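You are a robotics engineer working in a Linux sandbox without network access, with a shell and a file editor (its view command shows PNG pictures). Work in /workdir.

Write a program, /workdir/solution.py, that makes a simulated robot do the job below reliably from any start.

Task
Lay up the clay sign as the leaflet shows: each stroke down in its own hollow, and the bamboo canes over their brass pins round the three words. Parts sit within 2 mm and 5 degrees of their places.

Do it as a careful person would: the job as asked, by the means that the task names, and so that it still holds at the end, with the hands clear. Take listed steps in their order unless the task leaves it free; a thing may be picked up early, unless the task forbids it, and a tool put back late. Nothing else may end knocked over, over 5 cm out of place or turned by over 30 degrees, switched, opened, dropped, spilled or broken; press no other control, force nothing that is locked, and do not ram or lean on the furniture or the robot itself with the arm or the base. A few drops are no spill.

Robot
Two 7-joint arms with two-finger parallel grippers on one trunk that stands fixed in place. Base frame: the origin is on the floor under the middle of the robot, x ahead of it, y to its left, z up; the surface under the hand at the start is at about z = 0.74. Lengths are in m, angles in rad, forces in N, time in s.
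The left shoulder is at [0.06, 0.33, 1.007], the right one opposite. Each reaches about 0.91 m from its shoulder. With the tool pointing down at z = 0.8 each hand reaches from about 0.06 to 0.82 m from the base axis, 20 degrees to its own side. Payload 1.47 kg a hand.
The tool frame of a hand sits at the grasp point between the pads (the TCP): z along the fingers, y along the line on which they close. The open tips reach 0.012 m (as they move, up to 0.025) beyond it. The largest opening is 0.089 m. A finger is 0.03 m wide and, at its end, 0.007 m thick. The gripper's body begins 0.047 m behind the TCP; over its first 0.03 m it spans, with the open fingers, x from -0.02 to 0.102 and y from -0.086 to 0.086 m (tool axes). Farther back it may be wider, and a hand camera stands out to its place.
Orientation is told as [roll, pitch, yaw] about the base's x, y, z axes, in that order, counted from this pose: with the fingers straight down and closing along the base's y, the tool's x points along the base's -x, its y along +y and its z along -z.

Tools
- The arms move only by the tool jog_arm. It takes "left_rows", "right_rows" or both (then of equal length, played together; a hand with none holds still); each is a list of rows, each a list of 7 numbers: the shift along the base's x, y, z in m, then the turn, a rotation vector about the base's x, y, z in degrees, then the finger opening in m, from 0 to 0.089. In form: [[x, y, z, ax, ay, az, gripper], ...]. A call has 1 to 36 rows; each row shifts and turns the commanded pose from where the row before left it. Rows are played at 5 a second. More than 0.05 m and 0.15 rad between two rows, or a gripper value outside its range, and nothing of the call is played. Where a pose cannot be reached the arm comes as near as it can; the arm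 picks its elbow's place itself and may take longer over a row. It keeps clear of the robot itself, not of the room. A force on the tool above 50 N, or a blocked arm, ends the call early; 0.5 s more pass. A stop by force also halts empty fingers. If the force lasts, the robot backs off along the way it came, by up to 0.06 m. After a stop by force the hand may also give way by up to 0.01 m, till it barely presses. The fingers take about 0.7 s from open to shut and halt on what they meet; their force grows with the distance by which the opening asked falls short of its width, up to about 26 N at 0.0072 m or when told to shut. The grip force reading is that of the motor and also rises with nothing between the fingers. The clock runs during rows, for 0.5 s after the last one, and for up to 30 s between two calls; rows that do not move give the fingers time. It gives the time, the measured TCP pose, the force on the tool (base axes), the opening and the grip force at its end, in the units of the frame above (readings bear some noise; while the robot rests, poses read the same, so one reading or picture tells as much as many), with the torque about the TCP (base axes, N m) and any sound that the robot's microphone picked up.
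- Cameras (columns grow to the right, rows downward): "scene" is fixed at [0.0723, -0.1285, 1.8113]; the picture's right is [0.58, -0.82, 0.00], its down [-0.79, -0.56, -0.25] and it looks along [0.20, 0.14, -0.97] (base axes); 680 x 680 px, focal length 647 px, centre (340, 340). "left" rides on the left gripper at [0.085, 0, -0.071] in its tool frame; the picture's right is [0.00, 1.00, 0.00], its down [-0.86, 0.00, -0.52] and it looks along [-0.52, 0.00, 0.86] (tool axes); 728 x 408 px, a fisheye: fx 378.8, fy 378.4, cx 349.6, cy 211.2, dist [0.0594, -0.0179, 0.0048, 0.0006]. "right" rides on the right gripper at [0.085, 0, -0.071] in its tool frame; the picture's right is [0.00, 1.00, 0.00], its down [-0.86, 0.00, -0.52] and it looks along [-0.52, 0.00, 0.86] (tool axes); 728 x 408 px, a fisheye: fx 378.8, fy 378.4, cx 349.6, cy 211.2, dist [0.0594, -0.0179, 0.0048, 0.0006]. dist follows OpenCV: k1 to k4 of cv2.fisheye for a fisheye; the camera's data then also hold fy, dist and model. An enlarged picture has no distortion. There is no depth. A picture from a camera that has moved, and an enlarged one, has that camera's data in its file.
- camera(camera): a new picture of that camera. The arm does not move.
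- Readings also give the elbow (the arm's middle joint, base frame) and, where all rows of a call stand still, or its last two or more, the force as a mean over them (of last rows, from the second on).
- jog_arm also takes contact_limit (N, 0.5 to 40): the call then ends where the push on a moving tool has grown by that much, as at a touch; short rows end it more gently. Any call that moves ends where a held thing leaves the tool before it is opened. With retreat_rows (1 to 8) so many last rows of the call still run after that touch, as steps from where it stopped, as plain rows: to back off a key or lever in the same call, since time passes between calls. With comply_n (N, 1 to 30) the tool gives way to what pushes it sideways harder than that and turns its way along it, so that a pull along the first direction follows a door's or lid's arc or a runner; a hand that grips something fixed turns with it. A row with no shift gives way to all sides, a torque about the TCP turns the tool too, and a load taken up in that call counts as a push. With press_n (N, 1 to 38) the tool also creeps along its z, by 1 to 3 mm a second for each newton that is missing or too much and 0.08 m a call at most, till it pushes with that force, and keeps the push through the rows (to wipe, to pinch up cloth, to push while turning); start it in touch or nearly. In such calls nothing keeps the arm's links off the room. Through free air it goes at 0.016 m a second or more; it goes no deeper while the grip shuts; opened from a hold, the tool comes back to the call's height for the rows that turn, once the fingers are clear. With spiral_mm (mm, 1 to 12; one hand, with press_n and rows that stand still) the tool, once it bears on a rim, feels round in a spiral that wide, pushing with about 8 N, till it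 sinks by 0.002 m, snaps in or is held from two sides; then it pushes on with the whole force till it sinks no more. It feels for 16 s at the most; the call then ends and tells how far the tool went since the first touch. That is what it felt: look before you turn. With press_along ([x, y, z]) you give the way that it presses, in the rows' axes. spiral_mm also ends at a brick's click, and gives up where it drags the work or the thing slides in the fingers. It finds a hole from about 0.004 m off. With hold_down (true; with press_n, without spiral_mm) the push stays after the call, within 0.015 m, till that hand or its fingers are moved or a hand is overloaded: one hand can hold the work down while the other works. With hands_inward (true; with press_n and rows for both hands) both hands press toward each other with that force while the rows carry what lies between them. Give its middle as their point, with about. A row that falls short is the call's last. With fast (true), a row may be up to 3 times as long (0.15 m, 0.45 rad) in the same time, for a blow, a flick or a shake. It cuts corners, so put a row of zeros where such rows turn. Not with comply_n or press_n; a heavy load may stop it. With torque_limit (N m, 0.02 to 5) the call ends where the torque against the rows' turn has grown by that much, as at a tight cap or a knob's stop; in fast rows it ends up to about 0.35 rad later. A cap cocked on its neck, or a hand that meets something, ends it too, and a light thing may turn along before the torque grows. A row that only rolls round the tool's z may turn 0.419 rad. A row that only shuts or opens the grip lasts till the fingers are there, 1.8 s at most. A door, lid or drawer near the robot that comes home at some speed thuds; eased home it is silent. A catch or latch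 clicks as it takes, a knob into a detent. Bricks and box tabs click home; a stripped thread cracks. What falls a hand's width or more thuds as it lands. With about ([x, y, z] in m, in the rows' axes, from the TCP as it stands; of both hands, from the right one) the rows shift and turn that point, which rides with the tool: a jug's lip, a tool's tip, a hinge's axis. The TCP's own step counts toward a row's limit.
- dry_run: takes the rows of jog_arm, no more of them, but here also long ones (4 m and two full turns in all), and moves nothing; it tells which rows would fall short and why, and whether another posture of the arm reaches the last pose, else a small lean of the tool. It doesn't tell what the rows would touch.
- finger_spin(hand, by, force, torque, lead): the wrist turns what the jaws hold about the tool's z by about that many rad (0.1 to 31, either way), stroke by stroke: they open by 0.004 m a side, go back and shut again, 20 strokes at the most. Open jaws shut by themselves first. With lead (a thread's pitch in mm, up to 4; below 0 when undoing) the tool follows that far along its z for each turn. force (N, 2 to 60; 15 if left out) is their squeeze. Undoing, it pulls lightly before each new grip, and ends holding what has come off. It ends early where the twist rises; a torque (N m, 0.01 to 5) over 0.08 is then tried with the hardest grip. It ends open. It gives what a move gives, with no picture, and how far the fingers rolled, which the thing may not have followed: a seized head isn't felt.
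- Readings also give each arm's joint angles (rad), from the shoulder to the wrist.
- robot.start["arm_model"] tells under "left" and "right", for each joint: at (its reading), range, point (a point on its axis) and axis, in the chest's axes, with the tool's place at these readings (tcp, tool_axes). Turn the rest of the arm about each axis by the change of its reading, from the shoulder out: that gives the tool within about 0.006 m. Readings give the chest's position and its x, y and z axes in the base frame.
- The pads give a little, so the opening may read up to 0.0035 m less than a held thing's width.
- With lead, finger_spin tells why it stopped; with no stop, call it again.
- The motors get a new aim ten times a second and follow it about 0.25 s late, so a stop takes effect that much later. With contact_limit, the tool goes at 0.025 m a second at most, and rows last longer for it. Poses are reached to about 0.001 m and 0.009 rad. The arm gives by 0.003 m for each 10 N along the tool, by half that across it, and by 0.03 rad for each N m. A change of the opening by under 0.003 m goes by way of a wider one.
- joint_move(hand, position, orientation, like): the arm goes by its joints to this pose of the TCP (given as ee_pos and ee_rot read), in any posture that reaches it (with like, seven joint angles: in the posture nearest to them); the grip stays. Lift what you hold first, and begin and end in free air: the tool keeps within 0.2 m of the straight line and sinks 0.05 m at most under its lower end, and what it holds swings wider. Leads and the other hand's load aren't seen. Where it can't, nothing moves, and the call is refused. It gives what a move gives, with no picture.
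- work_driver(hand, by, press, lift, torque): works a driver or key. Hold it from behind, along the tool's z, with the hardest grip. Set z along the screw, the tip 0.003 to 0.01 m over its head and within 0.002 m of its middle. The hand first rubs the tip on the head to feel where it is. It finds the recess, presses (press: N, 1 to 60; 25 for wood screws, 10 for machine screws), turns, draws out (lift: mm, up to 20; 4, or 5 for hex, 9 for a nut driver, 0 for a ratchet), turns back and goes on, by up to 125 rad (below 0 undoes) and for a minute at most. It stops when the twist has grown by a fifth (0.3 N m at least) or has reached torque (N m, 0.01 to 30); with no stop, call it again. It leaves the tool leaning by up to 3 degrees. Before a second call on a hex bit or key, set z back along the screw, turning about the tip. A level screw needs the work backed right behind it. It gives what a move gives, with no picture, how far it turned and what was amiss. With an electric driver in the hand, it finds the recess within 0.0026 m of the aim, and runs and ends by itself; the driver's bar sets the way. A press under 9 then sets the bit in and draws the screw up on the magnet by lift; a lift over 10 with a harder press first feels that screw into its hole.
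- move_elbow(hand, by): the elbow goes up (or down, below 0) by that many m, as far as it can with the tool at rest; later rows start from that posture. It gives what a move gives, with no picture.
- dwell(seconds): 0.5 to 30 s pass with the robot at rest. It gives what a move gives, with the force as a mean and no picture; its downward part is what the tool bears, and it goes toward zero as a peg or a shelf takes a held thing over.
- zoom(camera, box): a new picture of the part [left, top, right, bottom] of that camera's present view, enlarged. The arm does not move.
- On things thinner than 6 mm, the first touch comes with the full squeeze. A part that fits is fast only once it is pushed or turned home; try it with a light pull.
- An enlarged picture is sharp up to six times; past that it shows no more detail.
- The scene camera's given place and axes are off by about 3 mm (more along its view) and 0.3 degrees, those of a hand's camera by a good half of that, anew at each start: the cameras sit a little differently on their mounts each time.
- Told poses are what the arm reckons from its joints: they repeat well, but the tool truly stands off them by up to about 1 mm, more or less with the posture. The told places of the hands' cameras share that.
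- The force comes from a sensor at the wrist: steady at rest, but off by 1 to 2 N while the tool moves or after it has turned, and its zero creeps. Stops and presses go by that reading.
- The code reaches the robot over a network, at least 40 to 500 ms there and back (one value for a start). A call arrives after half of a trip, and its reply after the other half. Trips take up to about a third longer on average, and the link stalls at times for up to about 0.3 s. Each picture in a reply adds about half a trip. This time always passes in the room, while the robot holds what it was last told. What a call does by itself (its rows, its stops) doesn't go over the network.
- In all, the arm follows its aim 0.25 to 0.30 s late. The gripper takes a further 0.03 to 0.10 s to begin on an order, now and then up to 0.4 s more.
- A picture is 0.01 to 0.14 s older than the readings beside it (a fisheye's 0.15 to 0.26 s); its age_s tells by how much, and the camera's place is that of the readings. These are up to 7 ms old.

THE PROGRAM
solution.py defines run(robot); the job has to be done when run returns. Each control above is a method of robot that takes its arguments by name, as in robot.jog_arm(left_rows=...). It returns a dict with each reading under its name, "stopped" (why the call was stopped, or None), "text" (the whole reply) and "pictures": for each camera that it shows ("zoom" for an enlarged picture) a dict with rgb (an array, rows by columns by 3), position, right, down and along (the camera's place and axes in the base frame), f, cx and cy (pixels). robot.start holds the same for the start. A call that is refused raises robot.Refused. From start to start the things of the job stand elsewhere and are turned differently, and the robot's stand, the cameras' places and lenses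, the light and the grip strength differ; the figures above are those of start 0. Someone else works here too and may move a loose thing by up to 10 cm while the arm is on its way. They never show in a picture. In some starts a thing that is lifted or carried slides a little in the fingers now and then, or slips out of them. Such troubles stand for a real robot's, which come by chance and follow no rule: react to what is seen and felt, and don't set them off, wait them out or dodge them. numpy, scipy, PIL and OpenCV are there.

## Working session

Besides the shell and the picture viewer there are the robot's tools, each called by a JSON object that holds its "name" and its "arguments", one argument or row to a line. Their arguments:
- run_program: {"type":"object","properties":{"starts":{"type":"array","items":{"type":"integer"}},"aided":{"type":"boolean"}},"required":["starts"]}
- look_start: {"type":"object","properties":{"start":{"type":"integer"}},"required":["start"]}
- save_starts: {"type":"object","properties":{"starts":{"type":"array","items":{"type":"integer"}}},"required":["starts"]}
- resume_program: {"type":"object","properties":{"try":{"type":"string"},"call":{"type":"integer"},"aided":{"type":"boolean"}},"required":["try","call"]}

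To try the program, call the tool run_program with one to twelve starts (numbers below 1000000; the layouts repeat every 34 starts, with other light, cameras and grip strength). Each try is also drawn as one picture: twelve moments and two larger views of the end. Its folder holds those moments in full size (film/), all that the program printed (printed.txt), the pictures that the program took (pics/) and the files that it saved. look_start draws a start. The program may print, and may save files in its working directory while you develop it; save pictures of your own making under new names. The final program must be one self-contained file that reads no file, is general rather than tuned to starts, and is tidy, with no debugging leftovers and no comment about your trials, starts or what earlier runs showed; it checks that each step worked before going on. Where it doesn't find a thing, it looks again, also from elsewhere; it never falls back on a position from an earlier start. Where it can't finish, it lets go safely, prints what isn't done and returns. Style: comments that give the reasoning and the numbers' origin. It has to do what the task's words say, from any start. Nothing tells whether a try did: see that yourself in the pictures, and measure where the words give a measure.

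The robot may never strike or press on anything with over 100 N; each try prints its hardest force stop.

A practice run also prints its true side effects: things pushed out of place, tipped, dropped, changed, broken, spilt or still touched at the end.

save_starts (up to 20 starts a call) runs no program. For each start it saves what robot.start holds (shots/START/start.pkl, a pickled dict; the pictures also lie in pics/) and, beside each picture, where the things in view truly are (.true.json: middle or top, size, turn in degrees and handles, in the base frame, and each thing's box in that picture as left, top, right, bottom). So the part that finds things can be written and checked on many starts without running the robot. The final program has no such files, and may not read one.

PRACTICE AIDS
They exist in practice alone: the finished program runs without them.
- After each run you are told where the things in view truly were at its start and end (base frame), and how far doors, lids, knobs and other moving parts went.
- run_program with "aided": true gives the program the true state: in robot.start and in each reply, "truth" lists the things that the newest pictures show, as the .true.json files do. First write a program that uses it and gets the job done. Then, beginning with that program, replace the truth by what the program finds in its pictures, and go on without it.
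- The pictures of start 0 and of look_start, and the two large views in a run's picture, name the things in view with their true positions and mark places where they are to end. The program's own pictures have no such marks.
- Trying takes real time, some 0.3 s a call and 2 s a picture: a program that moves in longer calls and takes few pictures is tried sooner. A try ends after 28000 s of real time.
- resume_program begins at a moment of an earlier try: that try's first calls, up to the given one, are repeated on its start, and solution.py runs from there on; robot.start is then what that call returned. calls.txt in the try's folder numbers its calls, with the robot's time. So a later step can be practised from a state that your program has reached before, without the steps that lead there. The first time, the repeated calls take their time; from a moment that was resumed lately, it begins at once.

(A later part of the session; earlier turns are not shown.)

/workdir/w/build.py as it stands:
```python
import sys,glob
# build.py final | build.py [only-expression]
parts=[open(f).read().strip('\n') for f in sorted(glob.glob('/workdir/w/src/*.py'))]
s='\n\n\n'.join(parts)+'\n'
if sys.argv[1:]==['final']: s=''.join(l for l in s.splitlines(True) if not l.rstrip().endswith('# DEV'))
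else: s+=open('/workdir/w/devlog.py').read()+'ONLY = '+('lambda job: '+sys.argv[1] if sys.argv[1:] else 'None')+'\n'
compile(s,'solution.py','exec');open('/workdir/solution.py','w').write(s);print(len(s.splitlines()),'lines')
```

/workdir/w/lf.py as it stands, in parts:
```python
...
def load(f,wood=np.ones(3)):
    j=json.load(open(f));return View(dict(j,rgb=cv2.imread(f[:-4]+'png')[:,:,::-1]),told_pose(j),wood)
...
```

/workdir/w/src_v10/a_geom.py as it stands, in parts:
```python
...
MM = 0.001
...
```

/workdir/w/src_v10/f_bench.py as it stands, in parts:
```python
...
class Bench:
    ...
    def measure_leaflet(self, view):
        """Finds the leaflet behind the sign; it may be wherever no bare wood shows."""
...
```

```bash
cd /workdir/w; cat src/h_job.py | head -420
```

```text
# ---------------------------------------------------------------------------
# The job
# ---------------------------------------------------------------------------

LOOKOUT = 0.38  # height of the TCP over the table for wide views; it clears the leaflet
TRIES = 10      # for each part; a detour or a second look counts as one


class Job:
    def __init__(self, robot):
        readings = dict(robot.start)
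        self.arms = [Arm(robot, side, readings) for side in ("left", "right")]
        self.bench = Bench()
        self.goal = self.bench.goals[0]  # the one being worked at
        self.checked = False  # whether the sign was looked over since anything was touched

    def other(self, arm):
        return self.arms[arm is self.arms[0]]

    # Getting about

    def travel(self, arm, target, alone=True):
        """Goes to a pose in free air; `alone` means with the other arm out of the way."""
        if alone:
            self.park(self.other(arm))
            if arm.twist > 1.2 and not arm.load:
                self.park(arm)
        arm.move(*plan_way(self.bench, arm, target))
        arm.lift_elbow()

    def park(self, arm):
        """Raises a hand before and outside its shoulder, with its camera ahead or aside."""
        place = arm.shoulder + (0.26, 0.1 * arm.outward, -0.02)
        if length(arm.tool[:3, 3] - place) > 0.01:
            spin = np.clip(arm.spin(arm.tool), 0.5 * np.pi, 1.5 * np.pi)
            self.travel(arm, arm.unspun(pose(place) @ DOWNWARD) @ turn(spin * Z), alone=False)
            if arm.twist > 0.7:
                arm.straighten()

    def look_out(self, point, headings, height=LOOKOUT):
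        """Brings the handiest camera over a point, facing one of the headings: (arm, view)."""
        options = []
        for arm, heading, back in product(self.arms, headings, np.arange(0, 0.5, 0.02)):
            # The camera is 85 mm behind the TCP and sees best 19 degrees ahead of itself.
            ahead = (height + 0.07) * np.tan(19 * DEG) - 0.085
            tool = pose((*point[:2], TABLE + height)) @ turn(heading * Z) @ pose(-ahead * X)
            tool = pose(back * unit((0.4, 0, TABLE + height) - tool[:3, 3])) @ tool @ DOWNWARD
            if not self.other(arm).load and feasible(self.bench, arm, arm.width, tool):
                options.append((20 * back + arm.effort(arm.tool, tool)
                                - 3 * arm.outward * tool[1, 3], (arm, tool)))
        if not options:
            raise Hitch("no camera can get there")
        arm, tool = min(options, key=lambda option: option[0])[1]
        if not arm.load:
            arm.opening = 10 * MM  # nearly shut, the fingers hide least
        self.travel(arm, tool)
        view = arm.picture()
        keep("wide", None, [view])  # DEV
        return arm, view

    def aside(self, arm, tool, toward=-X):
        """A pose some 80 mm from `tool` for a second angle of view, or else `tool` itself."""
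        other = self.other(arm)
        hand = carry(other.tool, hand_points(other.width))
        side = np.copysign(MM, tool[:3, 1] @ toward)
        for x, y in ((-30, 80), (30, 80), (-30, -80), (30, -80), (-60, 0), (60, 0)):
            stop = tool @ pose((x * MM, y * side, 0))
            stop = raised(stop, max(tool[2, 3] - stop[2, 3], 0))
            if (feasible(self.bench, arm, arm.opening, stop, (stop + 2 * tool) / 3)
                    and hand_clearance(stop, arm.opening, hand) > 15 * MM):
                return stop
        return tool

    # Finding things

    def tour(self, lookouts):
        """(arm, view) from each (point, headings) that a camera gets to."""
        for lookout in lookouts:
            with suppress(Hitch):
                yield self.look_out(*lookout)

    def find_sign(self):
        """Looks for the sign where it last was, then all over the bench."""
        places = [] if self.bench.sign is None else [self.bench.sign[:2, 3]]
        places += product((0.55, 0.35, 0.7), (0.1, -0.25, 0.4))
        for _, view in self.tour((place, [0, np.pi]) for place in places):
            if self.bench.locate_sign(view):
                return
        raise Hitch("the sign is not to be found")

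    def search(self, shapes, near=None):
        """Looks about till none of these shapes is missing: near a point, then everywhere."""
        x, y, _ = self.bench.sign[:3, 3]
        lookouts = [] if near is None else [(near, QUARTERS)]
        # Before and on either side of the sign; then farther out, and from other sides.
        lookouts += [((x - 0.18, y), [np.pi])]
        lookouts += [((x + ahead, y + side * aside), [side * heading * DEG])
                     for ahead, aside, heading in ((0, 0.34, -90), (0, 0.15, 180), (-0.15, 0.4, 90),
                                                   (0.2, 0.36, 0), (-0.25, 0.15, -90),
                                                   (0.05, 0.48, 90))
                     for side in (1, -1)]
        for arm, view in self.tour(lookouts):
            if not self.bench.follow_sign(view):
                self.bench.locate_sign(view)
            self.bench.notice(arm, view)
            log("lacks", [s.name for s in shapes if self.bench.lacks(s)][:4], picture_number())  # DEV
            if not any(map(self.bench.lacks, shapes)):
                return

    def inspect(self, arm, part, tool, giver=None):
        """Measures a part from beside `tool` and then from `tool`; tells whether it is there.

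        The second view is last so that little time passes before the grip.
        """
        bench = self.bench
        screens = bench.screens(part) + (giver.screens() if giver else [])
        if giver:
            arm.move(self.aside(arm, tool))
        else:
            self.travel(arm, self.aside(arm, tool, bench.outward(part)))
        views = [arm.zoom(part.points, 12 * MM)]
        arm.move(tool, rest=3)
        views.append(arm.zoom(part.points, 12 * MM))
        measure = partial(fit_part, part.shape, views=[view.behind(screens) for view in views],
                          slack=0.3 * MM, blur=0.1 * MM if giver else part.shape.blur)
        fit = measure(part.pose, reach=8 * MM, spread=(0.01, 0.1))
        free = first = fit  # DEV
        if not giver:  # unless the pictures clearly deny it, it lies flat, the same side up
            limit = 0.7 * fit.misfit - 0.5
            # A hollow hides a part's foot, but also keeps it from rolling.
            seated = part.upright and bench.on_sign(part.position) and fit.agreement > 0.8
            for frame in [] if seated else part.look_alikes():
                other = measure(frame, reach=8 * MM, spread=(0.01, 0.1))
                fit = other if other.misfit < min(limit, fit.misfit) else fit
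            free = fit  # DEV
            flat = measure(Part(part.shape, fit.pose).levelled(), reach=1.5 * MM,
                           spread=(0.01, (0, 0, 0.1)))
            fit = flat if flat.misfit < 1.3 * fit.misfit + 1 else fit
        was = part.position  # DEV
        # If it has rolled, then downhill, the way it leant before and the way it has moved.
        rolled = (3 * part.pose[:3, 2] + (fit.pose[:3, 3] - part.position) / (10 * MM)) * (1, 1, 0)
        part.pose = fit.pose
        if not giver:
            part.face_up(rolled + bench.downhill(part))
            bench.follow_neighbours(part, views)
        log_part(f"inspect {fit.agreement:.2f} {"" if free is first else f"ROLLED {first.misfit:.1f} "}free {free.misfit:.1f}/{Part(part.shape, free.pose).tilt / DEG:.1f} flat {0 if giver else flat.misfit:.1f} by {length(was - part.position) / MM:.0f}", part)  # DEV
        keep("inspect", part, [view.behind(screens) for view in views])  # DEV
        return fit.agreement > 0.65

    # Handling

    def rake(self, arm):
        """If a finger has landed on the sign's edge, skims it outward; tells whether it did.

        A part that lies against that edge stands 4 mm or more above it, so it is
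        drawn along, far enough for a finger to fit behind it.
        """
        hand = hand_points(arm.opening + FINGER_ROOM)
        points = carry(arm.tool, hand)
        landed = hand[self.bench.on_sign(points) & (points[:, 2] < self.bench.sign[2, 3] + 3 * MM)]
        if len(landed):
            away = -np.sign(landed[:, 1].mean()) * arm.tool[:3, 1] * (1, 1, 0)
            arm.feel(*[pose((out * away + Z) * MM) @ arm.tool for out in (0, 2, 24, 21)],
                     step=3 * MM, force=8)
            log("raked", show(arm.tool))  # DEV
        return len(landed) > 0

    def close_on(self, arm, part, grip):
        """Goes in from the standoff and shuts the fingers on a part."""
        self.checked = False
        tool = part.pose @ grip.tool @ grip.cant
        ease = [backed(tool, left * MM) for left in (2.7, 1.8, 0.9, 0)]  # a touch there is hard
        if (arm.feel(backed(tool, 14 * MM), step=5 * MM) > 3 * MM
                or arm.feel(*ease, step=2 * MM) > 4 * MM):  # half the bite still holds
            if not self.rake(arm):
                self.bench.snags.append(tool)
            raise Hitch("something is in the fingers' way")
        arm.grip(0)
        log(f"closed {arm.width / MM:.1f} of {grip.width / MM:.1f}", show(inverse(tool) @ arm.tool))  # DEV
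        if not -4.5 * MM < arm.width - grip.width < 2.5 * MM:  # the pads give by up to 3.5 mm
            arm.grip(max(arm.width, grip.width) + 2 * FINGER_ROOM)
            raise Hitch("the fingers missed it")
        # The pads centre and square the part, but keep the tool's error in their own plane.
        error = inverse(arm.tool) @ part.pose @ grip.tool
        error = pose(error[:3, 3] * (1, 0, 1)) @ turn(turn_between(pose(), error) * Y)
        arm.load, arm.load_width = Part(part.shape, error @ inverse(grip.tool)), grip.width

    def pick(self, part, goal, failures):
        """Takes a loose part up and returns the arm, if it still holds it.

        A closer look may change the best grip, or show that the part is in its place.
        """
        def plan():
            arm, grip, opening = plan_pick(self.bench, self.arms, part, goal, failures)
            arm.opening = opening
            return arm, grip, backed(part.pose @ grip.tool @ grip.cant)

        arm, grip, standoff = plan()
        for _ in range(3):
            if not self.inspect(arm, part, standoff):
                raise Hitch("it isn't where it was")
            if (self.bench.on_sign(part.position)
                    and self.bench.follow_sign(arm.zoom(part.points, 40 * MM))
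                    and self.bench.accept(part)):
                log("accepted")  # DEV
                return None
            arm, grip, standoff = plan()
            log("plan", arm.side, f"w{grip.width / MM:.1f} c{grip.cost:.2f}{" TIGHT" * bool(arm.opening < grip.width + 6 * MM)} spin{arm.spin(standoff) / DEG:.0f}", show(grip.tool @ grip.cant @ DOWNWARD))  # DEV
            if (length((standoff - arm.tool)[:3, 3]) < 15 * MM
                    and length(turn_between(arm.tool, standoff)) < 8 * DEG):
                break
        else:
            self.travel(arm, standoff)
        self.close_on(arm, part, grip)
        self.bench.loose.remove(part)
        arm.move(raised(arm.tool, STANDOFF + part.shape.droop), step=15 * MM, rest=0)
        if angle(grip.cant[:3, 2], Z) > 7 * DEG:  # friction may have kept it askew in the pads
            self.set_down(arm)
        return arm if arm.load else None

    def held_grip(self, arm):
        if arm.width < arm.load_width - 5 * MM:
            raise Hitch("it slipped out of the fingers")
        return Grip(inverse(arm.load.pose), arm.load_width, 0)

    def let_go(self, arm, room):
        arm.load = None
        arm.grip(arm.load_width + 2 * room)
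        arm.move(*retreat(arm.tool, STANDOFF), step=12 * MM, rest=0)

    def pass_over(self, giver):
        """Turns a part toward face up by way of the other hand. Returns who holds it."""
        taker, shape = self.other(giver), giver.load.shape
        _, grip, frame = plan_passing(self.bench, giver, taker, shape, self.held_grip(giver))
        if grip is None:
            return giver
        meeting = frame @ inverse(giver.load.pose)
        log("meeting", show(frame), show(grip.tool @ DOWNWARD), giver.spin(meeting) / DEG, taker.spin(frame @ grip.tool) / DEG)  # DEV
        self.travel(giver, meeting)
        taker.opening = grip.width + 2 * FINGER_ROOM
        self.travel(taker, backed(frame @ grip.tool, 3 * STANDOFF), alone=False)
        part = Part(shape, giver.tool @ giver.load.pose)
        try:
            if not self.inspect(taker, part, backed(frame @ grip.tool), giver):
                raise Hitch("it has moved in the fingers")
            self.close_on(taker, part, grip)
            self.let_go(giver, FINGER_ROOM)
        finally:
            empty = taker if giver.load else giver
            empty.move(backed(empty.tool, 2 * STANDOFF), rest=0)
        return taker

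    def set_down(self, arm):
        """Puts the held part on a free spot from which it can be taken to its goal."""
        above = pose(carry(self.bench.sign, self.goal.position) + STANDOFF * Z) @ turn(np.pi * Z)
        next_arms = [each for each in self.arms if each.reaches(above @ DOWNWARD)]
        frame = plan_spot(self.bench, arm, next_arms or self.arms)
        if frame is None:
            raise Hitch("there is no room to set it down")
        log("set down at", show(frame))  # DEV
        self.travel(arm, raised(frame @ inverse(arm.load.pose), STANDOFF + arm.load.shape.droop))
        self.lower(arm)

    def lower(self, arm):
        """Lowers the held part till it touches, and lets go."""
        drop = carry(arm.tool, arm.load.points)[:, 2].min() - self.bench.board
        down = raised(arm.tool, -drop)
        if arm.feel(raised(down, 6 * MM), step=5 * MM) < 3 * MM:
            arm.feel(raised(down, -10 * MM), step=1.5 * MM, force=3)
        self.bench.loose.append(Part(arm.load.shape, arm.tool @ arm.load.pose))
        self.let_go(arm, FINGER_ROOM)

    # Laying a part

    def sight(self, arm):
        """Measures the sign and the held part; tells whether the sign is where it was.

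        Both are in one picture, so the errors of the arm and of the camera's
        mount cancel. In the fingers' shadow edges are vague, and one picture
        tells little about distance, so only a clear slide is believed.
        """
        self.held_grip(arm)
        shape, bench = arm.load.shape, self.bench
        view = arm.zoom(carry(arm.tool, [(15 * MM, 0, tip_reach(0))]),
                        np.clip(shape.radius + 30 * MM, 60 * MM, 100 * MM))
        if not bench.follow_sign(arm.past_load(view)):
            log("no sign", bench.last.agreement, bench.last.count, picture_number()); keep("sight", None, [view])  # DEV
            return False
        held = Part(shape, arm.tool @ arm.load.pose)
        measure = partial(fit_part, shape, views=[view.behind(bench.screens(held))],
                          axes=arm.tool[:3, :3], blur=0.15 * MM)
        still = measure(held.pose, reach=1.5 * MM, spread=((1 * MM, 0.3 * MM, 0), (0, 0, 0.02)))
        loose = (2 * MM, 0.5 * MM, 1 * MM), (0, 0.05, max(1 * MM / shape.radius, 0.02))
        slid = min((measure(pose(ahead * MM * arm.tool[:3, 0]) @ held.pose, reach=3 * MM,
                            spread=loose)
                    for ahead in (0, 3, -3, 6, -6)), key=lambda fit: fit.misfit)
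        fit = slid if slid.misfit < 0.5 * still.misfit - 1 else still
        log(f"sight s{bench.last.agreement:.2f}/{bench.last.count} p{fit.agreement:.2f}/{fit.count} {still.misfit:.1f} {slid.misfit:.1f}{' SLID' if fit is slid else ''} moved", moved(arm, fit.pose), true_slide(arm), picture_number())  # DEV
        keep("sight", Part(shape, fit.pose), [view.behind(bench.screens(held))], prior=held.pose)  # DEV
        if fit.agreement > 0.5:
            arm.load.pose = inverse(arm.tool) @ fit.pose
        return True

    def tap(self, arm, seated):
        """Lowers the tool to where its part would be seated; tells whether that went in."""
        shape = arm.load.shape
        if angle(seated[:3, 2], -Z) > 8 * DEG:
            raise Hitch("it has swivelled in the fingers")
        # Each move ends some 0.4 mm off; the last one makes up for that before the entry.
        arm.move(raised(seated, shape.entry + 12 * MM), raised(seated, shape.entry + 7 * MM),
                 step=8 * MM, rest=1)
        short = arm.feel(raised(seated, shape.entry + 3 * MM), raised(seated, -2 * MM),
                         step=1.5 * MM, force=6) - 2 * MM
        log(f"tap  short {short / MM:.1f}", show(inverse(seated) @ arm.tool))  # DEV
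        if short < shape.entry / 2:
            # Opened under the push, the fingertips would bear on the tile. A stop has eased it.
            push = 0 if arm.readings["stopped"] else max(short + 2 * MM, 0)
            arm.move(raised(arm.tool, push + 1 * MM), rest=0)
            return True
        # It rests on the rim or pins, or 2 mm into their rounding: that tells how low it hangs.
        lower = short - np.clip(short, shape.entry - 2 * MM, shape.entry + 0.3 * MM)
        arm.load.pose = pose(np.clip(lower, 0, 5 * MM) * Z) @ arm.load.pose
        return False

    def insert(self, arm, home):
        """Gets the held part into its hollow or onto its pins; False if the sign has moved.

        Play and rounded edges take up 1.5 mm. After a miss the aim makes up for the
        arm's last error; then the place is sought round about by tapping, since
        rubbing would drag the sign.
        """
        gripped, error = arm.load.pose, np.zeros(3)
        for count, offset in enumerate([0 * X] * 3 + [X, -X, Y, -Y]):
            if not self.sight(arm):
                return False
            if count == 2:  # in case the pictures mislead
                arm.load.pose = gripped
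            hover = arm.tool
            aim = self.bench.sign @ home @ inverse(arm.load.pose) @ pose(1.5 * MM * offset - error)
            if self.tap(arm, aim):
                return True
            error = 0.7 * (inverse(aim) @ arm.tool)[:3, 3] * (1, 1, 0)
            arm.move(raised(arm.tool, hover[2, 3] - arm.tool[2, 3]), step=10 * MM)
        raise Hitch("it doesn't go in")

    def in_place(self, view, goal):
        """Whether a view shows a part down in its place.

        The view is oblique, so a part that rides on a rim or pin seems far off.
        The smallest stroke has play enough to be down and yet 6 degrees askew.
        """
        there = Part(goal.shape, self.bench.sign @ goal.pose)
        view = view.behind(self.bench.screens(there))
        fit = fit_part(goal.shape, there.pose, [view], 3 * MM,
                       spread=((3 * MM, 3 * MM, 0), (0, 0, 3 * MM / goal.shape.radius)))
        gap = level_gap(there.pose, fit.pose, goal.shape.marks)
        if gap > 1.3 * MM or fit.agreement < 0.7 or view.focal[0] > 500: log(f"in place? {goal.shape.name} p{fit.agreement:.2f}/{fit.count} gap {gap / MM:.1f}", picture_number())  # DEV
        keep("seated", Part(goal.shape, fit.pose), [view], prior=there.pose)  # DEV
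        return (fit.agreement > 0.5 and gap < goal.shape.leeway
                and abs(turn_between(there.pose, fit.pose)[2]) < ASKEW)

    def lay(self, arm, goal):
        """Takes the held part to its place if this grip allows; tells whether it did."""
        bench = self.bench
        for _ in range(3):
            held = Part(goal.shape, arm.tool @ arm.load.pose)
            home = plan_laying(bench, arm, held, goal, self.held_grip(arm))[1]
            if home is None:
                return False
            seated = bench.sign @ home @ inverse(arm.load.pose)
            self.travel(arm, raised(seated, 30 * MM + goal.shape.droop))
            if self.insert(arm, home):
                break
            arm.move(raised(arm.tool), rest=0)
            self.find_sign()
        else:
            raise Hitch("the sign can't be made out under it")
        self.let_go(arm, RELEASE)
        arm.move(self.aside(arm, arm.tool))
        view = arm.zoom(carry(bench.sign, goal.points), 30 * MM)
        if not (bench.follow_sign(view) and self.in_place(view, goal)):
            bench.doubt(goal)
            raise Hitch("it doesn't seem to lie right")
        bench.laid.append(goal)
        return True

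    # The whole

    def attempt(self, goal, failures):
        """One go at bringing a part nearer to its goal."""
        bench = self.bench
        there = carry(bench.sign, goal.position)
        parts = [part for part in bench.loose if part.shape is goal.shape]
        part = min(parts, key=lambda part: length(part.position - there))
        log("=====", goal.shape.name, f"try {failures}")  # DEV
        try:
            arm = self.pick(part, goal, failures)
        finally:
            if part in bench.loose:
                bench.loose.remove(part)
        if arm and not part.upright:
            arm = self.pass_over(arm)
        if arm and not self.lay(arm, goal):
            self.set_down(arm)

    def free_hands(self):
        """Backs the hands off and sets down what they hold."""
        for arm in self.arms:
            if arm.load and arm.width < arm.load_width - 5 * MM:
                arm.load = None
                arm.grip(arm.load_width)
            low = self.bench.board + STANDOFF + 0.03 - arm.tool[2, 3]
            if low > 0:
                arm.play(arm.rows(retreat(arm.tool, low), 15 * MM))
        for arm in self.arms:
            if arm.load:
                self.set_down(arm)

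    def bring(self, goal):
```

```bash
cd /workdir/w; sed -n 420,500p src/h_job.py; cat src/g_plan.py
```

```text
    def bring(self, goal):
        """Tries to get one part into its place."""
        self.goal, failures, lost_at = goal, 0, None
        for _ in range(TRIES):
            try:
                self.free_hands()
                if self.bench.lacks(goal.shape):
                    self.search([goal.shape], near=lost_at)
                if not any(part.shape is goal.shape for part in self.bench.loose):
                    return
                self.attempt(goal, failures)
            except Hitch as hitch:
                print(f"{goal.shape.name}: {hitch}; looking again")
                lost_at = min((arm.tool[:3, 3] for arm in self.arms), key=lambda place: place[2])
                failures += 1
            if goal in self.bench.laid:
                return

    def check(self):
        """Looks at the whole sign once more; what isn't in its place is no longer laid."""
        bench = self.bench
        arm, view = self.look_out(bench.sign[:3, 3], [0, np.pi], height=0.22)
        if not (bench.follow_sign(view) or bench.locate_sign(view)):
            raise Hitch("the sign can't be made out")
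        view = arm.zoom(carry(bench.sign, at_height(rectangle(SIGN_HALF), 0)), 5 * MM)
        bench.follow_sign(view)
        for goal in bench.laid:
            if not self.in_place(view, goal):
                bench.doubt(goal)
        self.checked = True

    def complete(self, goals):
        """Works at some goals, in order, till a look at the whole sign finds them reached."""
        for _ in range(4):
            for goal in goals:
                if goal not in self.bench.laid:
                    self.bring(goal)
            if self.checked and all(goal in self.bench.laid for goal in goals):
                return
            self.free_hands()
            self.check()

    def work(self):
        for arm in self.arms:
            view = arm.picture()
            arm.wood = wood_colour(Chart(view, np.array([0.5, 0, TABLE]), 0.4, 4 * MM))
            arm.calibrate()
            arm.straighten()
        self.find_sign()
        self.bench.measure_leaflet(self.look_out(self.bench.sign[:3, 3] + 0.05 * X, [0])[1])
        self.search(SHAPES)
        with suppress(Hitch):  # if the strokes can't be looked over now, they will be at the end
            self.complete(self.bench.goals[:len(STROKES)])
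        self.complete(self.bench.goals)

    def withdraw(self):
        """Leaves nothing in the hands, and the hands clear of the bench."""
        with suppress(Hitch):
            self.free_hands()
        for arm in self.arms:
            if arm.load:
                with suppress(Hitch):
                    self.lower(arm)
            with suppress(Hitch):
                self.park(arm)


def run(robot):
    job = Job(robot)
    begin(robot, job)  # DEV
    try:
        job.work()
    except Hitch as hitch:
        print(f"Stopped: {hitch}")
    except Enough: pass  # DEV
    finally:
        job.withdraw()
        finish()  # DEV
    missing = [goal.shape.name for goal in job.bench.goals if goal not in job.bench.laid]
    missing = [goal.shape.name for goal in job.bench.goals if goal not in job.bench.laid and not SKIP(goal)]  # DEV
    print("Not in place: " + ", ".join(missing) if missing else "The sign is laid up.")

# ---------------------------------------------------------------------------
# Choosing grips and places. Costs are rough risks: 1 is worth a detour.
# ---------------------------------------------------------------------------

STANDOFF = 45 * MM   # parts are looked at from, and carried at, this height: a slip is no fall
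FINGER_ROOM = 4 * MM   # on each side of a part as the fingers come down
RELEASE = 1.7 * MM     # on each side when letting go among other parts
DETOUR = 4.0           # the cost of setting a part down on the way and taking it anew

# The tool's pose in the frame of the held part, and how it is canted from that when it closes.
Grip = namedtuple("Grip", "tool width cost cant", defaults=[pose()])


@lru_cache
def grips(shape, approach, bare):
    """The ways to close on a shape from a direction, leaving `bare` free beyond the tips."""
    found = []
    pad = FINGER_HALF - PAD_INSET
    for normal in (normal for normal in shape.normals if abs(normal @ approach) < 0.05):
        across = unit(np.cross(normal, approach))
        axes = pose(axes=np.c_[across, np.cross(approach, across), approach])
        x, y, z = carry(inverse(axes), shape.skin).T
        tip = min(z.max() - bare, z.min() + 25 * MM)
        x, y = x[z < tip - PAD_INSET], y[z < tip - PAD_INSET]
        for middle in np.linspace(x.min() - pad + 4 * MM, x.max() + pad - 4 * MM, 25):
            between = abs(x - middle) < pad
            if not between.any():
                continue
            sides = y[between].min(), y[between].max()
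            width = sides[1] - sides[0]
            touched = [x[between & (abs(y - side) < 0.25 * MM)] for side in sides]
            # The pads must press opposite each other, or the part turns as they close;
            # where it widens past their edge, it is held by friction alone.
            opposed = min(map(max, touched)) - max(map(min, touched))
            widening = (np.ptp(y[abs(x - middle) < pad + 4 * MM]) - width) / (4 * MM)
            if opposed < -0.5 * MM or widening > 0.45 or width > 0.07:
                continue
            lever = abs(min(map(max, touched)) - opposed / 2)
            cost = (lever / max(shape.radius, 0.04) + 2 * widening + width / 0.06
                    + 0.5 * max(1 - opposed / (10 * MM), 0)
                    + max(1 - max(map(np.ptp, touched)) / (20 * MM), 0))
            tool = axes @ pose((middle, np.mean(sides), tip - tip_reach(width)))
            found += [Grip(tool @ turn(roll * Z), width, cost) for roll in (0, np.pi)]
    return sorted(found, key=lambda grip: grip.cost)


def heading_of(grip):
    return tuple(grip.tool[:3, 0].round(2))


def backed(tool, distance=STANDOFF):
    return tool @ pose(-distance * Z)


def retreat(tool, distance):
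    """Stops on the way back. They are close at first: a quick start from a touch gives a jolt."""
    return [backed(tool, min(back, distance)) for back in (2 * MM, 6 * MM, 14 * MM, distance)]


def raised(frame, height=STANDOFF):
    return pose(height * Z) @ frame


def crowding(clearance):
    """No cost from 4 mm of room upward, and 2 at a touch."""
    return 2 * max(1 - clearance / (4 * MM), 0) ** 2


def feasible(bench, arm, opening, *stops):
    """Whether an arm can go through these poses, clear of the leaflet and the wall."""
    hand = hand_points(round(opening, 3))
    return all(map(arm.reaches, stops)) and all(
        bench.leaflet.clearance(carry(tool, hand)) > 8 * MM for tool in arm.way(stops, 20 * MM))


def cheapest(options, extra):
    """The (cost, choice) that is least once the costly extra(choice) has been added."""
    best = np.inf, None
    for cost, choice in sorted(options, key=lambda option: option[0]):
        if cost >= best[0]:
            break
        best = min(best, (cost + extra(choice), choice), key=lambda option: option[0])
    return best


def plan_way(bench, arm, target):
    """The shortest way that keeps hand and load 25 mm off everything tall, and from dipping."""
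    bulk = hand_points(round(max(arm.width, arm.opening), 3))
    bulk = np.vstack([bulk, arm.load.points[::5]]) if arm.load else bulk

    def room(tool):
        points = carry(tool, bulk)
        return min(bench.leaflet.clearance(points), 25 * MM,
                   length(points[:, None, :2] - arm.columns).min() - 0.07)

    def escape(tool, aside, before):
        """From beside the leaflet, away from its side; then to before its front."""
        x, y, _ = tool[:3, 3] - (bench.leaflet.front, bench.leaflet.middle, 0)
        shifts = [(0, np.sign(y) * aside * (x > -0.05), 0)]
        shifts += [(min(-before - x, 0), shifts[0][1], 0)]
        return [pose(shift) @ tool for shift in shifts if any(shift)]

    enough = min(room(arm.tool), room(target)) - 2 * MM
    ways = []
    for aside, before in ((0, -1), (0, 0.08), (0.05, 0.1), (0.1, 0.15), (0.05, 0.22)):
        stops = [*escape(arm.tool, aside, before), *escape(target, aside, before)[::-1], target]
        ways.append((min(map(room, arm.way([arm.tool, *stops], 20 * MM))), stops))
        if ways[-1][0] > enough:
            break
    way = arm.way([arm.tool, *max(ways, key=lambda way: way[0])[1]], STRIDE)
    lows = [carry(tool, bulk)[:, 2].min() for tool in way]
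    floor = min(lows[0], lows[-1], TABLE + 2 * STANDOFF)
    return [raised(tool, max(floor - low, 0)) for tool, low in zip(way, lows)][1:]


def plan_laying(bench, arm, start, goal, grip):
    """(cost, pose on the sign) for laying a part that is held by this grip."""
    there = Part(goal.shape, bench.sign @ goal.pose)
    opening = grip.width + 2 * RELEASE

    def cost(home):
        tool = bench.sign @ home @ grip.tool
        plumb = angle(tool[:3, 2], -Z) < 6 * DEG
        if not (plumb and feasible(bench, arm, opening, tool, raised(tool))):
            return np.inf
        room = hand_clearance(tool, opening, bench.obstacles(there, start, tiles=False))
        return crowding(room) + arm.effort(start.pose @ grip.tool, tool) if room > 0 else np.inf

    return cheapest([(0, goal.pose @ twin) for twin in goal.shape.twins], cost)


def plan_meeting(bench, shape, holds):
    """(cost, pose in the air) at which both arms, left first, can have their (arm, grip)."""
    left, right = (grip.tool for _, grip in holds)
    across = unit(right[:3, 2] - left[:3, 2])
    ahead = unit(np.cross(left[:3, 2] + right[:3, 2] + 0.01 * left[:3, 0], across))
    facing = inverse(pose(axes=np.c_[ahead, across, np.cross(ahead, across)]))
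    bulk = np.vstack([shape.points] + [carry(backed(grip.tool, back), hand_points(grip.width))
                                       for _, grip in holds for back in (0, STANDOFF)])
    # Low over the board in case it slips, but far enough out for the wrists to clear the trunk.
    place = pose(max(bench.sign[0, 3] - 0.16, 0.42) * X)
    floor = bench.board + STANDOFF + shape.droop
    bulk, options = Convex(bulk).points, []
    for yaw, pitch in product(np.arange(-75, 76, 15) * DEG, np.arange(-180, 180, 20) * DEG):
        frame = place @ turn(yaw * Z) @ turn(pitch * Y) @ facing
        frame = raised(frame, floor - carry(frame, bulk)[:, 2].min())
        wrists = [carry(frame @ tool, -WRIST_BEHIND * Z) for tool in (left, right)]
        upward = (frame @ left)[2, 2]
        if upward < 0.1 and wrists[0][1] - wrists[1][1] > 0.22:
            strain = sum(arm.strain(frame @ grip.tool) for arm, grip in holds)
            options.append((2 * strain + 0.3 * abs(yaw) + 3 * (frame[2, 3] - bench.board)
                            + (upward + 1) / 2, frame))

    def reach(frame):
        possible = bench.leaflet.clearance(carry(frame, shape.points)) > 0.02 and all(
            feasible(bench, arm, WIDEST, frame @ grip.tool, backed(frame @ grip.tool, 3 * STANDOFF))
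            for arm, grip in holds)
        return 0 if possible else np.inf

    return cheapest(options, reach)


def plan_passing(bench, giver, taker, shape, grip):
    """(cost, the taker's grip, pose in the air) for giving a held part a quarter turn.

    The taker comes from its top, or from its side if it is held from below.
    """
    approaches = shape.rests[2:] if grip.tool[2, 2] > 0.7 else [-Z]
    others = [other for rest in approaches for other in grips(shape, tuple(rest), shape.bare)]
    given = carry(grip.tool, hand_points(grip.width + 2 * FINGER_ROOM))
    given = np.vstack([given, carry(grip.tool, hand_points(grip.width))])
    tried = set()
    for other in sorted(others, key=lambda other: other.cost):
        # The taker's camera must not have to look through the giver's fingers.
        hidden = (carry(grip.tool, tip_reach(0) * Z) - other.tool[:3, 3]) @ other.tool[:3, 0] > 0
        if not hidden and heading_of(other) not in tried and all(
                hand_clearance(other.tool, other.width + room, points) > 2 * MM
                for points in (given[::13], given) for room in (0, 2 * FINGER_ROOM)):
            tried.add(heading_of(other))
            holds = [(giver, grip), (taker, other)][::giver.outward]
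            cost, frame = plan_meeting(bench, shape, holds)
            if frame is not None:
                room = hand_clearance(other.tool, other.width, given)
                return cost + other.cost + crowding(room), other, frame
    return np.inf, None, None


def leaning(square):
    """Grips with the hand leant over, to reach farther or nearer or to keep off the leaflet.

    Of each heading, the best and the outermost of the square grips are leant.
    """
    for heading in {heading_of(grip) for grip in square}:
        alike = [grip for grip in square if heading_of(grip) == heading]
        along = [grip.tool[:3, 3] @ heading for grip in alike]
        for index, pitch, roll in product({0, np.argmin(along), np.argmax(along)},
                                          np.arange(-30, 31, 10) * DEG,
                                          np.arange(-20, 21, 5) * DEG):
            tool, width, cost, _ = alike[index]
            tips = (tip_reach(width) - 3 * MM) * Z
            yield Grip(tool @ turn(pitch * Y, tips), width, cost + 2 * abs(pitch) + 30 * roll ** 2,
                       turn(roll * X, tips))


def grounded(bench, part, candidates):
    """The grips, each lifted till the hand clears the ground, if it still bites by 3.5 mm.

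    Beside or across the board's edge, the inner finger may come down on the board;
    only from the leaflet on backward is there surely none.
    """
    rest, outward = part.rest(), bench.outward(part)
    up = -part.pose[:3, :3] @ rest
    foot = (part.points @ up).min()
    for grip in candidates:
        tool, local = part.pose @ grip.tool @ grip.cant, hand_points(grip.width + 2 * FINGER_ROOM)
        hand = carry(tool, local)
        outer = ((np.sign(local[:, 1]) * (tool[:3, 1] @ outward) > 0.5)
                 | (hand[:, 0] > bench.leaflet.front + 0.02))
        lift = max((bench.board + 1.2 * MM - BOARD_THICK * outer - hand[:, 2]).max() / up[2],
                   foot + 2 * MM - (hand @ up).min(), 0)
        x, y, z = carry(inverse(pose(lift * up) @ tool), part.points).T
        depth = (tip_reach(grip.width) - z) * (abs(x) < FINGER_HALF - 3 * MM)
        bite = min(depth[side * y > grip.width / 4].max(initial=0) for side in (-1, 1))
        if bite > 3.5 * MM:
            yield grip._replace(tool=pose(-lift * rest) @ grip.tool,
                                cost=grip.cost + 5 * max(1 - bite / (8 * MM), 0))


def plan_pick(bench, arms, part, goal, failures):
    """The (arm, grip, opening) to take a part with.

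    After failures the choice is varied, and kept off where the fingers were stopped.
    """
    chance = partial(np.random.default_rng(failures).uniform, 0, 0.4 * failures)
    obstacles = bench.obstacles(part, without=part)

    def options(candidates):
        for grip in grounded(bench, part, candidates):
            tool = part.pose @ grip.tool @ grip.cant
            snags = sum(length((tool - snag)[:3, 3]) < 20 * MM
                        and abs(tool[:3, 1] @ snag[:3, 1]) > 0.9 for snag in bench.snags)
            for arm in (arm for arm in arms if arm.reaches(tool)):
                yield grip.cost + arm.effort(arm.tool, tool) + 2 * snags + chance(), (arm, grip)

    def squeezing(grip):
        """(cost, opening) for coming in. Among other things the fingers may leave half the room."""
        tool, risk = part.pose @ grip.tool @ grip.cant, 0.5 + 10 * angle(grip.cant[:3, 2], Z)
        return cheapest([(0, grip.width + 2 * FINGER_ROOM), (risk, grip.width + FINGER_ROOM)],
                        lambda opening: crowding(hand_clearance(tool, opening, obstacles)))

    def taking(choice):
        arm, grip = choice
        tool, opening = part.pose @ grip.tool @ grip.cant, grip.width + 2 * FINGER_ROOM
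        if not feasible(bench, arm, opening, backed(tool), tool, raised(tool)):
            return np.inf
        return squeezing(grip)[0]

    def taking_on(choice):
        (arm, grip), cost = choice, taking(choice)
        if cost == np.inf:
            return cost
        if part.upright:
            return cost + min(plan_laying(bench, arm, part, goal, grip)[0], DETOUR)
        return cost + min(plan_passing(bench, arm, arms[arm is arms[0]], part.shape, grip)[0],
                          3 * DETOUR)

    shape, rest = part.shape, part.rest()
    square = grips(shape, tuple(rest), shape.bare if part.upright else 2 * MM)
    if np.ptp(shape.points @ rest) > 22 * MM:  # standing, it leaves the other hand its lower end
        square = square + grips(shape, tuple(rest), 13 * MM)
    choice = (cheapest(options(square), taking_on)[1]
              or cheapest(options(leaning(square)), taking)[1])
    if choice is None:
        raise Hitch("neither hand can reach it")
    return *choice, squeezing(choice[1])[1]


def plan_spot(bench, arm, next_arms):
    """A pose on the board for the held part, with room round it and in reach of a next arm."""
    step, corner, size = 4 * MM, np.array([0, -0.8]), (400, 250)

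    def cells(points):
        return np.clip((points[..., :2] - corner) / step, 0, np.array(size[::-1]) - 1)

    def area(points):
        return fill([cv2.convexHull(np.float32(cells(points)))], size)

    plate = carry(bench.sign, at_height(rectangle(SIGN_HALF), 0))
    free = area(np.vstack([bench.spread, plate]))
    free[:, int(cells(plate)[:, 0].max()):] = 0  # the board ends close behind the sign
    for points in [plate] + [part.points for part in bench.loose]:
        free &= ~area(points)
    room = cv2.distanceTransform(free, cv2.DIST_L2, 3) * step
    spots = at_height(np.argwhere(room[::3, ::3] > 0.01)[:, ::-1] * 3 * step + corner, 0)

    shape = arm.load.shape
    flat = pose(axes=Part(shape, arm.tool @ arm.load.pose).levelled(down=arm.tool[:3, 2])[:3, :3])
    flat = raised(flat, bench.board - carry(flat, shape.points)[:, 2].min())
    options = []
    for yaw in np.arange(-180, 180, 15) * DEG:
        frame = turn(yaw * Z) @ flat
        covered = cells(spots[:, None] + carry(frame, shape.skin[::23])).astype(int)
        least = room[covered[..., 1], covered[..., 0]].min(1)
        costs = (10 * np.maximum(1 - least / 0.035, 0) ** 2 + 0.1 * abs(yaw)
                 + 3 * length((spots - bench.sign[:3, 3])[:, :2]))
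        options += [(cost, pose(spot) @ frame) for cost, spot in zip(costs, spots)]

    def reach(frame):
        tool = frame @ inverse(arm.load.pose)
        if not feasible(bench, arm, arm.width + 2 * FINGER_ROOM, tool, raised(tool)):
            return np.inf
        above = pose(frame[:3, 3] + 0.1 * Z) @ turn(np.pi * Z) @ DOWNWARD
        return 0 if any(other.reaches(above) for other in next_arms) else 2 * DETOUR

    return cheapest(options, reach)[1]
```

```bash
cd /workdir/w; cat lf.py; echo -----; cat lf2.py; echo -----; cat rp.py; echo -----; cat t90.py; echo ----; cat shim.py; echo ----; cat ed.py
```

```text
"""Replays the sign and leaflet measurement of unlogged tries."""
from vk import *
import core
def pics(d): return sorted((x for x in glob.glob(d+'/pics/*.json') if 'true' not in x and '/000_' not in x),key=lambda x:int(os.path.basename(x).split('_')[0]))
def load(f,wood=np.ones(3)):
    j=json.load(open(f));return View(dict(j,rgb=cv2.imread(f[:-4]+'png')[:,:,::-1]),told_pose(j),wood)
def replay(d):
    F=pics(d);W=[f for f in F if 'zoom' not in f];wood={}
    for f in W[:2]: wood[f.split('_')[-1]]=wood_colour(Chart(load(f),np.array([.5,0,TABLE]),.4,4*MM))
    b=Bench();i=2
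    while not b.locate_sign(load(W[i],wood[W[i].split('_')[-1]])): i+=1
    v=load(W[i+1],wood[W[i+1].split('_')[-1]])
    tool=pose(v.eye-(-.085,0,.071))@DOWNWARD
    v=v.behind([Screen(tool,Convex(corners(l-.5*MM,h+.5*MM))) for l,h in hand_boxes(.01)[:-2]])
    b.measure_leaflet(v);return b,v
if __name__=='__main__':
    ims=[]
    for a in sys.argv[1:]:
        b,v=replay(folder(a));x,y,_=b.sign[:3,3];print(a,(b.leaflet.front-x)/MM,(b.leaflet.middle-y)/MM)
        c=Chart(v,np.array([x+SIGN_HALF[1]+.06,y,TABLE]),(.06,.3),2*MM);w=(colour_score(c.rgb,'white')>0)&c.seen
        print(w.sum(0)[:30],c.seen.sum(0)[:30])
        im=np.uint8(np.clip(np.hstack([c.rgb,np.dstack([w*255,w*255,c.seen*255])]),0,255)).transpose(1,0,2)[::-1,::-1]
        ims+=[np.uint8(np.clip(v.rgb,0,255)),cv2.resize(im,None,fx=2.4,fy=2.4)]
    mont(ims,2)
-----
from lf import *
out=[]
for d in sorted(glob.glob('../runs/*_start*')):
    if int(d.split('/')[-1][:3]) not in (15,21,22,24,25,30,44,45): continue
    try: b,v=replay(d)
    except Exception as e: print(d,repr(e)[:60]);continue
    out.append((d.split('/')[-1],b.sign,v))
    x,y,_=b.sign[:3,3]
    c=Chart(v,np.array([x+SIGN_HALF[1]+.06,y,TABLE]),(.06,.3),2*MM);w=((colour_score(c.rgb,'white')>0)&c.seen).sum(0)
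    print(f"{(b.leaflet.front-x)/MM:.0f}:{w[:3].max()}/{w[4:18].max()}/{w[26:32].min()}",end=' ')
pickle.dump(out,open('leaflets.pkl','wb'))
-----
"""Replays an unlogged try's pictures from index i through the real classes."""
from lf import *
core.log=lambda *a:print(' ',*a)
S=pickle.load(open('/workdir/shots/1/start.pkl','rb'))
class Replay(Arm):
    def __init__(s,run,side='left'):
        super().__init__(None,side,dict(S));s.F=pics(folder(run));s.told=s.lens.pose.copy()
        W=[i for i,f in enumerate(s.F) if 'zoom' not in f];k=side=='right'
        s.wood=wood_colour(Chart(load(s.F[W[k]]),np.array([.5,0,TABLE]),.4,4*MM))
        s.readings[side+'_gripper_width']=.04;s.i=W[k]+1;s.grip=s.move=lambda *a,**k:None
        L=core.log;core.log=lambda *a:None;s.calibrate();core.log=L
    def at(s,i,width=None):
        if width: s.readings[s.side+'_gripper_width']=width
        j=json.load(open(s.F[i]));s.tool=told_pose(j)@inverse(s.told);s.i=i+1
        return s.view(dict(j,rgb=cv2.imread(s.F[i][:-4]+'png')[:,:,::-1]))
    def zoom(s,*a): return s.at(s.i)
-----
from rp import *
run='45.499983';b,_=replay(folder(run));b.laid=b.goals[:-1];a=Replay(run)
for i in (127,131,132):
    b.loose=[];v=a.at(i,.01);b.follow_sign(v);print(i);b.notice(a,v);print([show(p.pose) for p in b.loose])
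    if i==127: part=b.loose[0]
job=Job.__new__(Job);job.bench=b;b.loose=[part];job.travel=job.aside=lambda *a:None;a.at(128,.022)
job.inspect(a,part,None)
V=[a.at(i,.022).behind(b.screens(part)) for i in (129,130)]
for fr in [part.pose,part.levelled()]+part.look_alikes():
    f=fit_part(part.shape,fr,V,8*MM,part.shape.blur,slack=.3*MM,spread=(.01,.1));g=fit_part(part.shape,Part(part.shape,f.pose).levelled(),V,1.5*MM,part.shape.blur,slack=.3*MM,spread=(.01,(0,0,.1)))
    h=fit_part(part.shape,Part(part.shape,fr).levelled(),V,8*MM,part.shape.blur,slack=.3*MM,spread=(.01,(0,0,.1)))
    print(*[f'{show(x.pose).round(0)} {x.agreement:.2f} {x.misfit:.1f} |' for x in (f,g,h)])
mont([draw(v,part.shape,part.pose,size=640) for v in V],2)
----
import sys
open('/workdir/solution.py','a').write('\n\n'+open('/workdir/w/shim.txt').read().replace('LAID',sys.argv[1]))
----
def sub(f,a,b):
    f='/workdir/w/'+(f if '.' in f else 'src/'+[x for x in __import__('os').listdir('/workdir/w/src') if x.startswith(f+'_')][0])
    s=open(f).read()
    assert s.count(a)==1,(f,s.count(a),a)
    open(f,'w').write(s.replace(a,b))
def between(f,a,z,b):
    """replace from a up to (not including) z"""
    f='/workdir/w/'+(f if '.' in f else 'src/'+[x for x in __import__('os').listdir('/workdir/w/src') if x.startswith(f+'_')][0])
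    s=open(f).read()
    assert s.count(a)==1,(f,s.count(a),a)
    i=s.index(a);j=s.index(z,i+1) if z else len(s)
    open(f,'w').write(s[:i]+b+s[j:])
```

```bash
cd /workdir/w; export OMP_NUM_THREADS=1 OPENBLAS_NUM_THREADS=1; python build.py; cat > lf3.py <<'E'
from lf import *
L=pickle.load(open('leaflets.pkl','rb'))
res=[]
core.log=lambda *a:None
for n,s,v in L:
    b=Bench();b.sign=s;b.measure_leaflet(v);x,y,_=s[:3,3]
    P=b.leaflet.screen
    pts=b.leaflet.solids[0].points
    res.append(((b.leaflet.front-x)/MM,(pts[:,1].min()-y)/MM,(pts[:,1].max()-y)/MM,np.degrees(np.arctan2(s[1,0],s[0,0]))))
res=np.array(res)
print(res[:,0].round().astype(int).tolist())
print((res[:,2]-res[:,1]).round().astype(int).tolist())
print(L[12][0],res[12])
E
python lf3.py; grep -n "white" src/*.py
```

```text
2213 lines
[117, 121, 117, 119, 119, 117, 121, 119, 119, 119, 121, 117, 95, 117, 117, 119, 117, 121, 119, 117, 117, 117, 121, 123, 119, 117, 117, 119, 119, 121, 119, 117, 119, 123, 117, 119, 117, 117, 119, 117, 121, 115, 119, 121, 119, 117, 117, 117, 117, 117, 117, 119, 115, 113, 121, 123, 117, 115, 121, 115, 119, 113, 119, 117, 117, 117, 117, 125, 117, 117, 119, 117, 121, 117, 119, 119, 121, 119, 117, 119, 117, 117, 115, 115, 73, 117, 121, 115, 117, 117, 121, 117, 115, 115, 119, 115]
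[423, 427, 421, 425, 425, 427, 425, 429, 425, 425, 420, 427, 423, 421, 425, 423, 423, 423, 422, 421, 423, 425, 431, 427, 425, 423, 423, 425, 425, 425, 423, 423, 423, 423, 425, 423, 425, 423, 427, 425, 422, 423, 423, 425, 423, 423, 422, 420, 425, 421, 423, 427, 422, 423, 427, 425, 425, 420, 423, 422, 423, 418, 423, 421, 423, 425, 421, 425, 423, 422, 425, 423, 425, 423, 427, 421, 425, 425, 421, 421, 422, 420, 421, 420, 423, 421, 427, 421, 421, 422, 427, 422, 421, 420, 427, 425]
021_start20401 [  95.   -233.94  189.51  -88.86]
src/b_model.py:61:    """Points on the upper edges of the tiles, normals that point off the white, and tangents."""
src/c_view.py:22:    if colour == "white":
src/c_view.py:212:    """The same for rims of the sign's white tiles and of their hollows."""
src/f_bench.py:200:        white = (colour_score(chart.rgb, "white") > 0) & chart.seen
src/f_bench.py:201:        across = np.flatnonzero(white.sum(0) > 0.4 * np.maximum(chart.seen.sum(0), 100))
src/f_bench.py:203:            possible = (white | ~chart.seen)[:, across[4:9]].mean(1) > 0.5
```

```bash
cd /workdir/w; export OMP_NUM_THREADS=1 OPENBLAS_NUM_THREADS=1; python lf.py 21.20401 45.177083 2>&1 | tail -12; sed -n 1,60p src/c_view.py
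```

```text
21.20401 94.99999999999997 -22.213004915014878
[ 10  10  13  16  17  17  17  15  11   9   7 203 219 222 222 222 224 226 225 226 226 227 228 228 227 225 226 227 228 230] [301 301 301 301 301 301 301 301 301 301 301 301 301 301 301 301 301 301 301 301 301 301 301 301 301 301 301 301 301 301]
45.177083 72.99999999999984 -0.9948993711992038
[155 135   2   0   0   0   0   0   0   0   0   0   0   0   0   0   0   0   0   0   0   0   0 213 215 216 217 218 218 220] [301 301 301 301 301 301 301 301 301 301 301 301 301 301 301 301 301 301 301 301 301 301 301 301 301 301 301 301 301 301]

# ---------------------------------------------------------------------------
# Pictures
# ---------------------------------------------------------------------------

def colour_score(rgb, colour):
    """Above zero where a pixel, balanced so that the wood is grey, has the colour.

    Ratios of the channels are used because they hold in shadow too. Each limit
    lies halfway between the backgrounds and the palest sheen of the colour.
    """
    red, green, blue = np.moveaxis(np.log(rgb + 4), -1, 0)
    warm, cool = red - green, blue - green
    if colour == "red":
        return warm - 0.28
    if colour == "green":
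        return np.minimum(-warm - 0.22, 0.42 - cool)
    if colour == "blue":
        return cool - 0.45
    if colour == "bamboo":
        return np.minimum(-cool - 1.3 * warm - 0.17, warm + 0.25)
    if colour == "white":
        return np.minimum(cool - 0.17, green - np.log(70))
    return np.log(70) - green  # the black fingers


# Channel weights that are near zero on the backgrounds and, being linear, have
# their steepest slope exactly on a blurred edge.
CONTRAST = {"red": (1, -1, 0), "green": (-1, 1, 0), "blue": (0, -1, 1),
            "bamboo": (-0.5, 1.5, -1), "black": (0, -1, 0)}


# A solid that spoils the sight lines that meet it within `depth` times their length.
Screen = namedtuple("Screen", "pose solid depth", defaults=[1])


def told_pose(picture):
    axes = np.array([picture[axis] for axis in ("right", "down", "along")]).T
    return pose(picture["position"], Rotation.from_matrix(axes).as_matrix())


class View:
    """A picture, balanced to the colour of the wood, with its camera's pose."""

    def __init__(self, picture, frame, wood=(1, 1, 1)):
        self.pose = frame
        self.rgb = picture["rgb"] / np.float32(wood)
        self.size = np.array(self.rgb.shape[1::-1])
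        self.focal = np.array([picture["f"], picture.get("fy", picture["f"])])
        self.bend = picture.get("dist") if picture.get("model") == "fisheye" else None
        self.centre = np.array([picture["cx"], picture["cy"]]) - 0.5  # to array indices
        self.screens = []

    @property
    def eye(self):
        return self.pose[:3, 3]

    def project(self, points):
        local = carry(inverse(self.pose), points)
        if self.bend is None:
```

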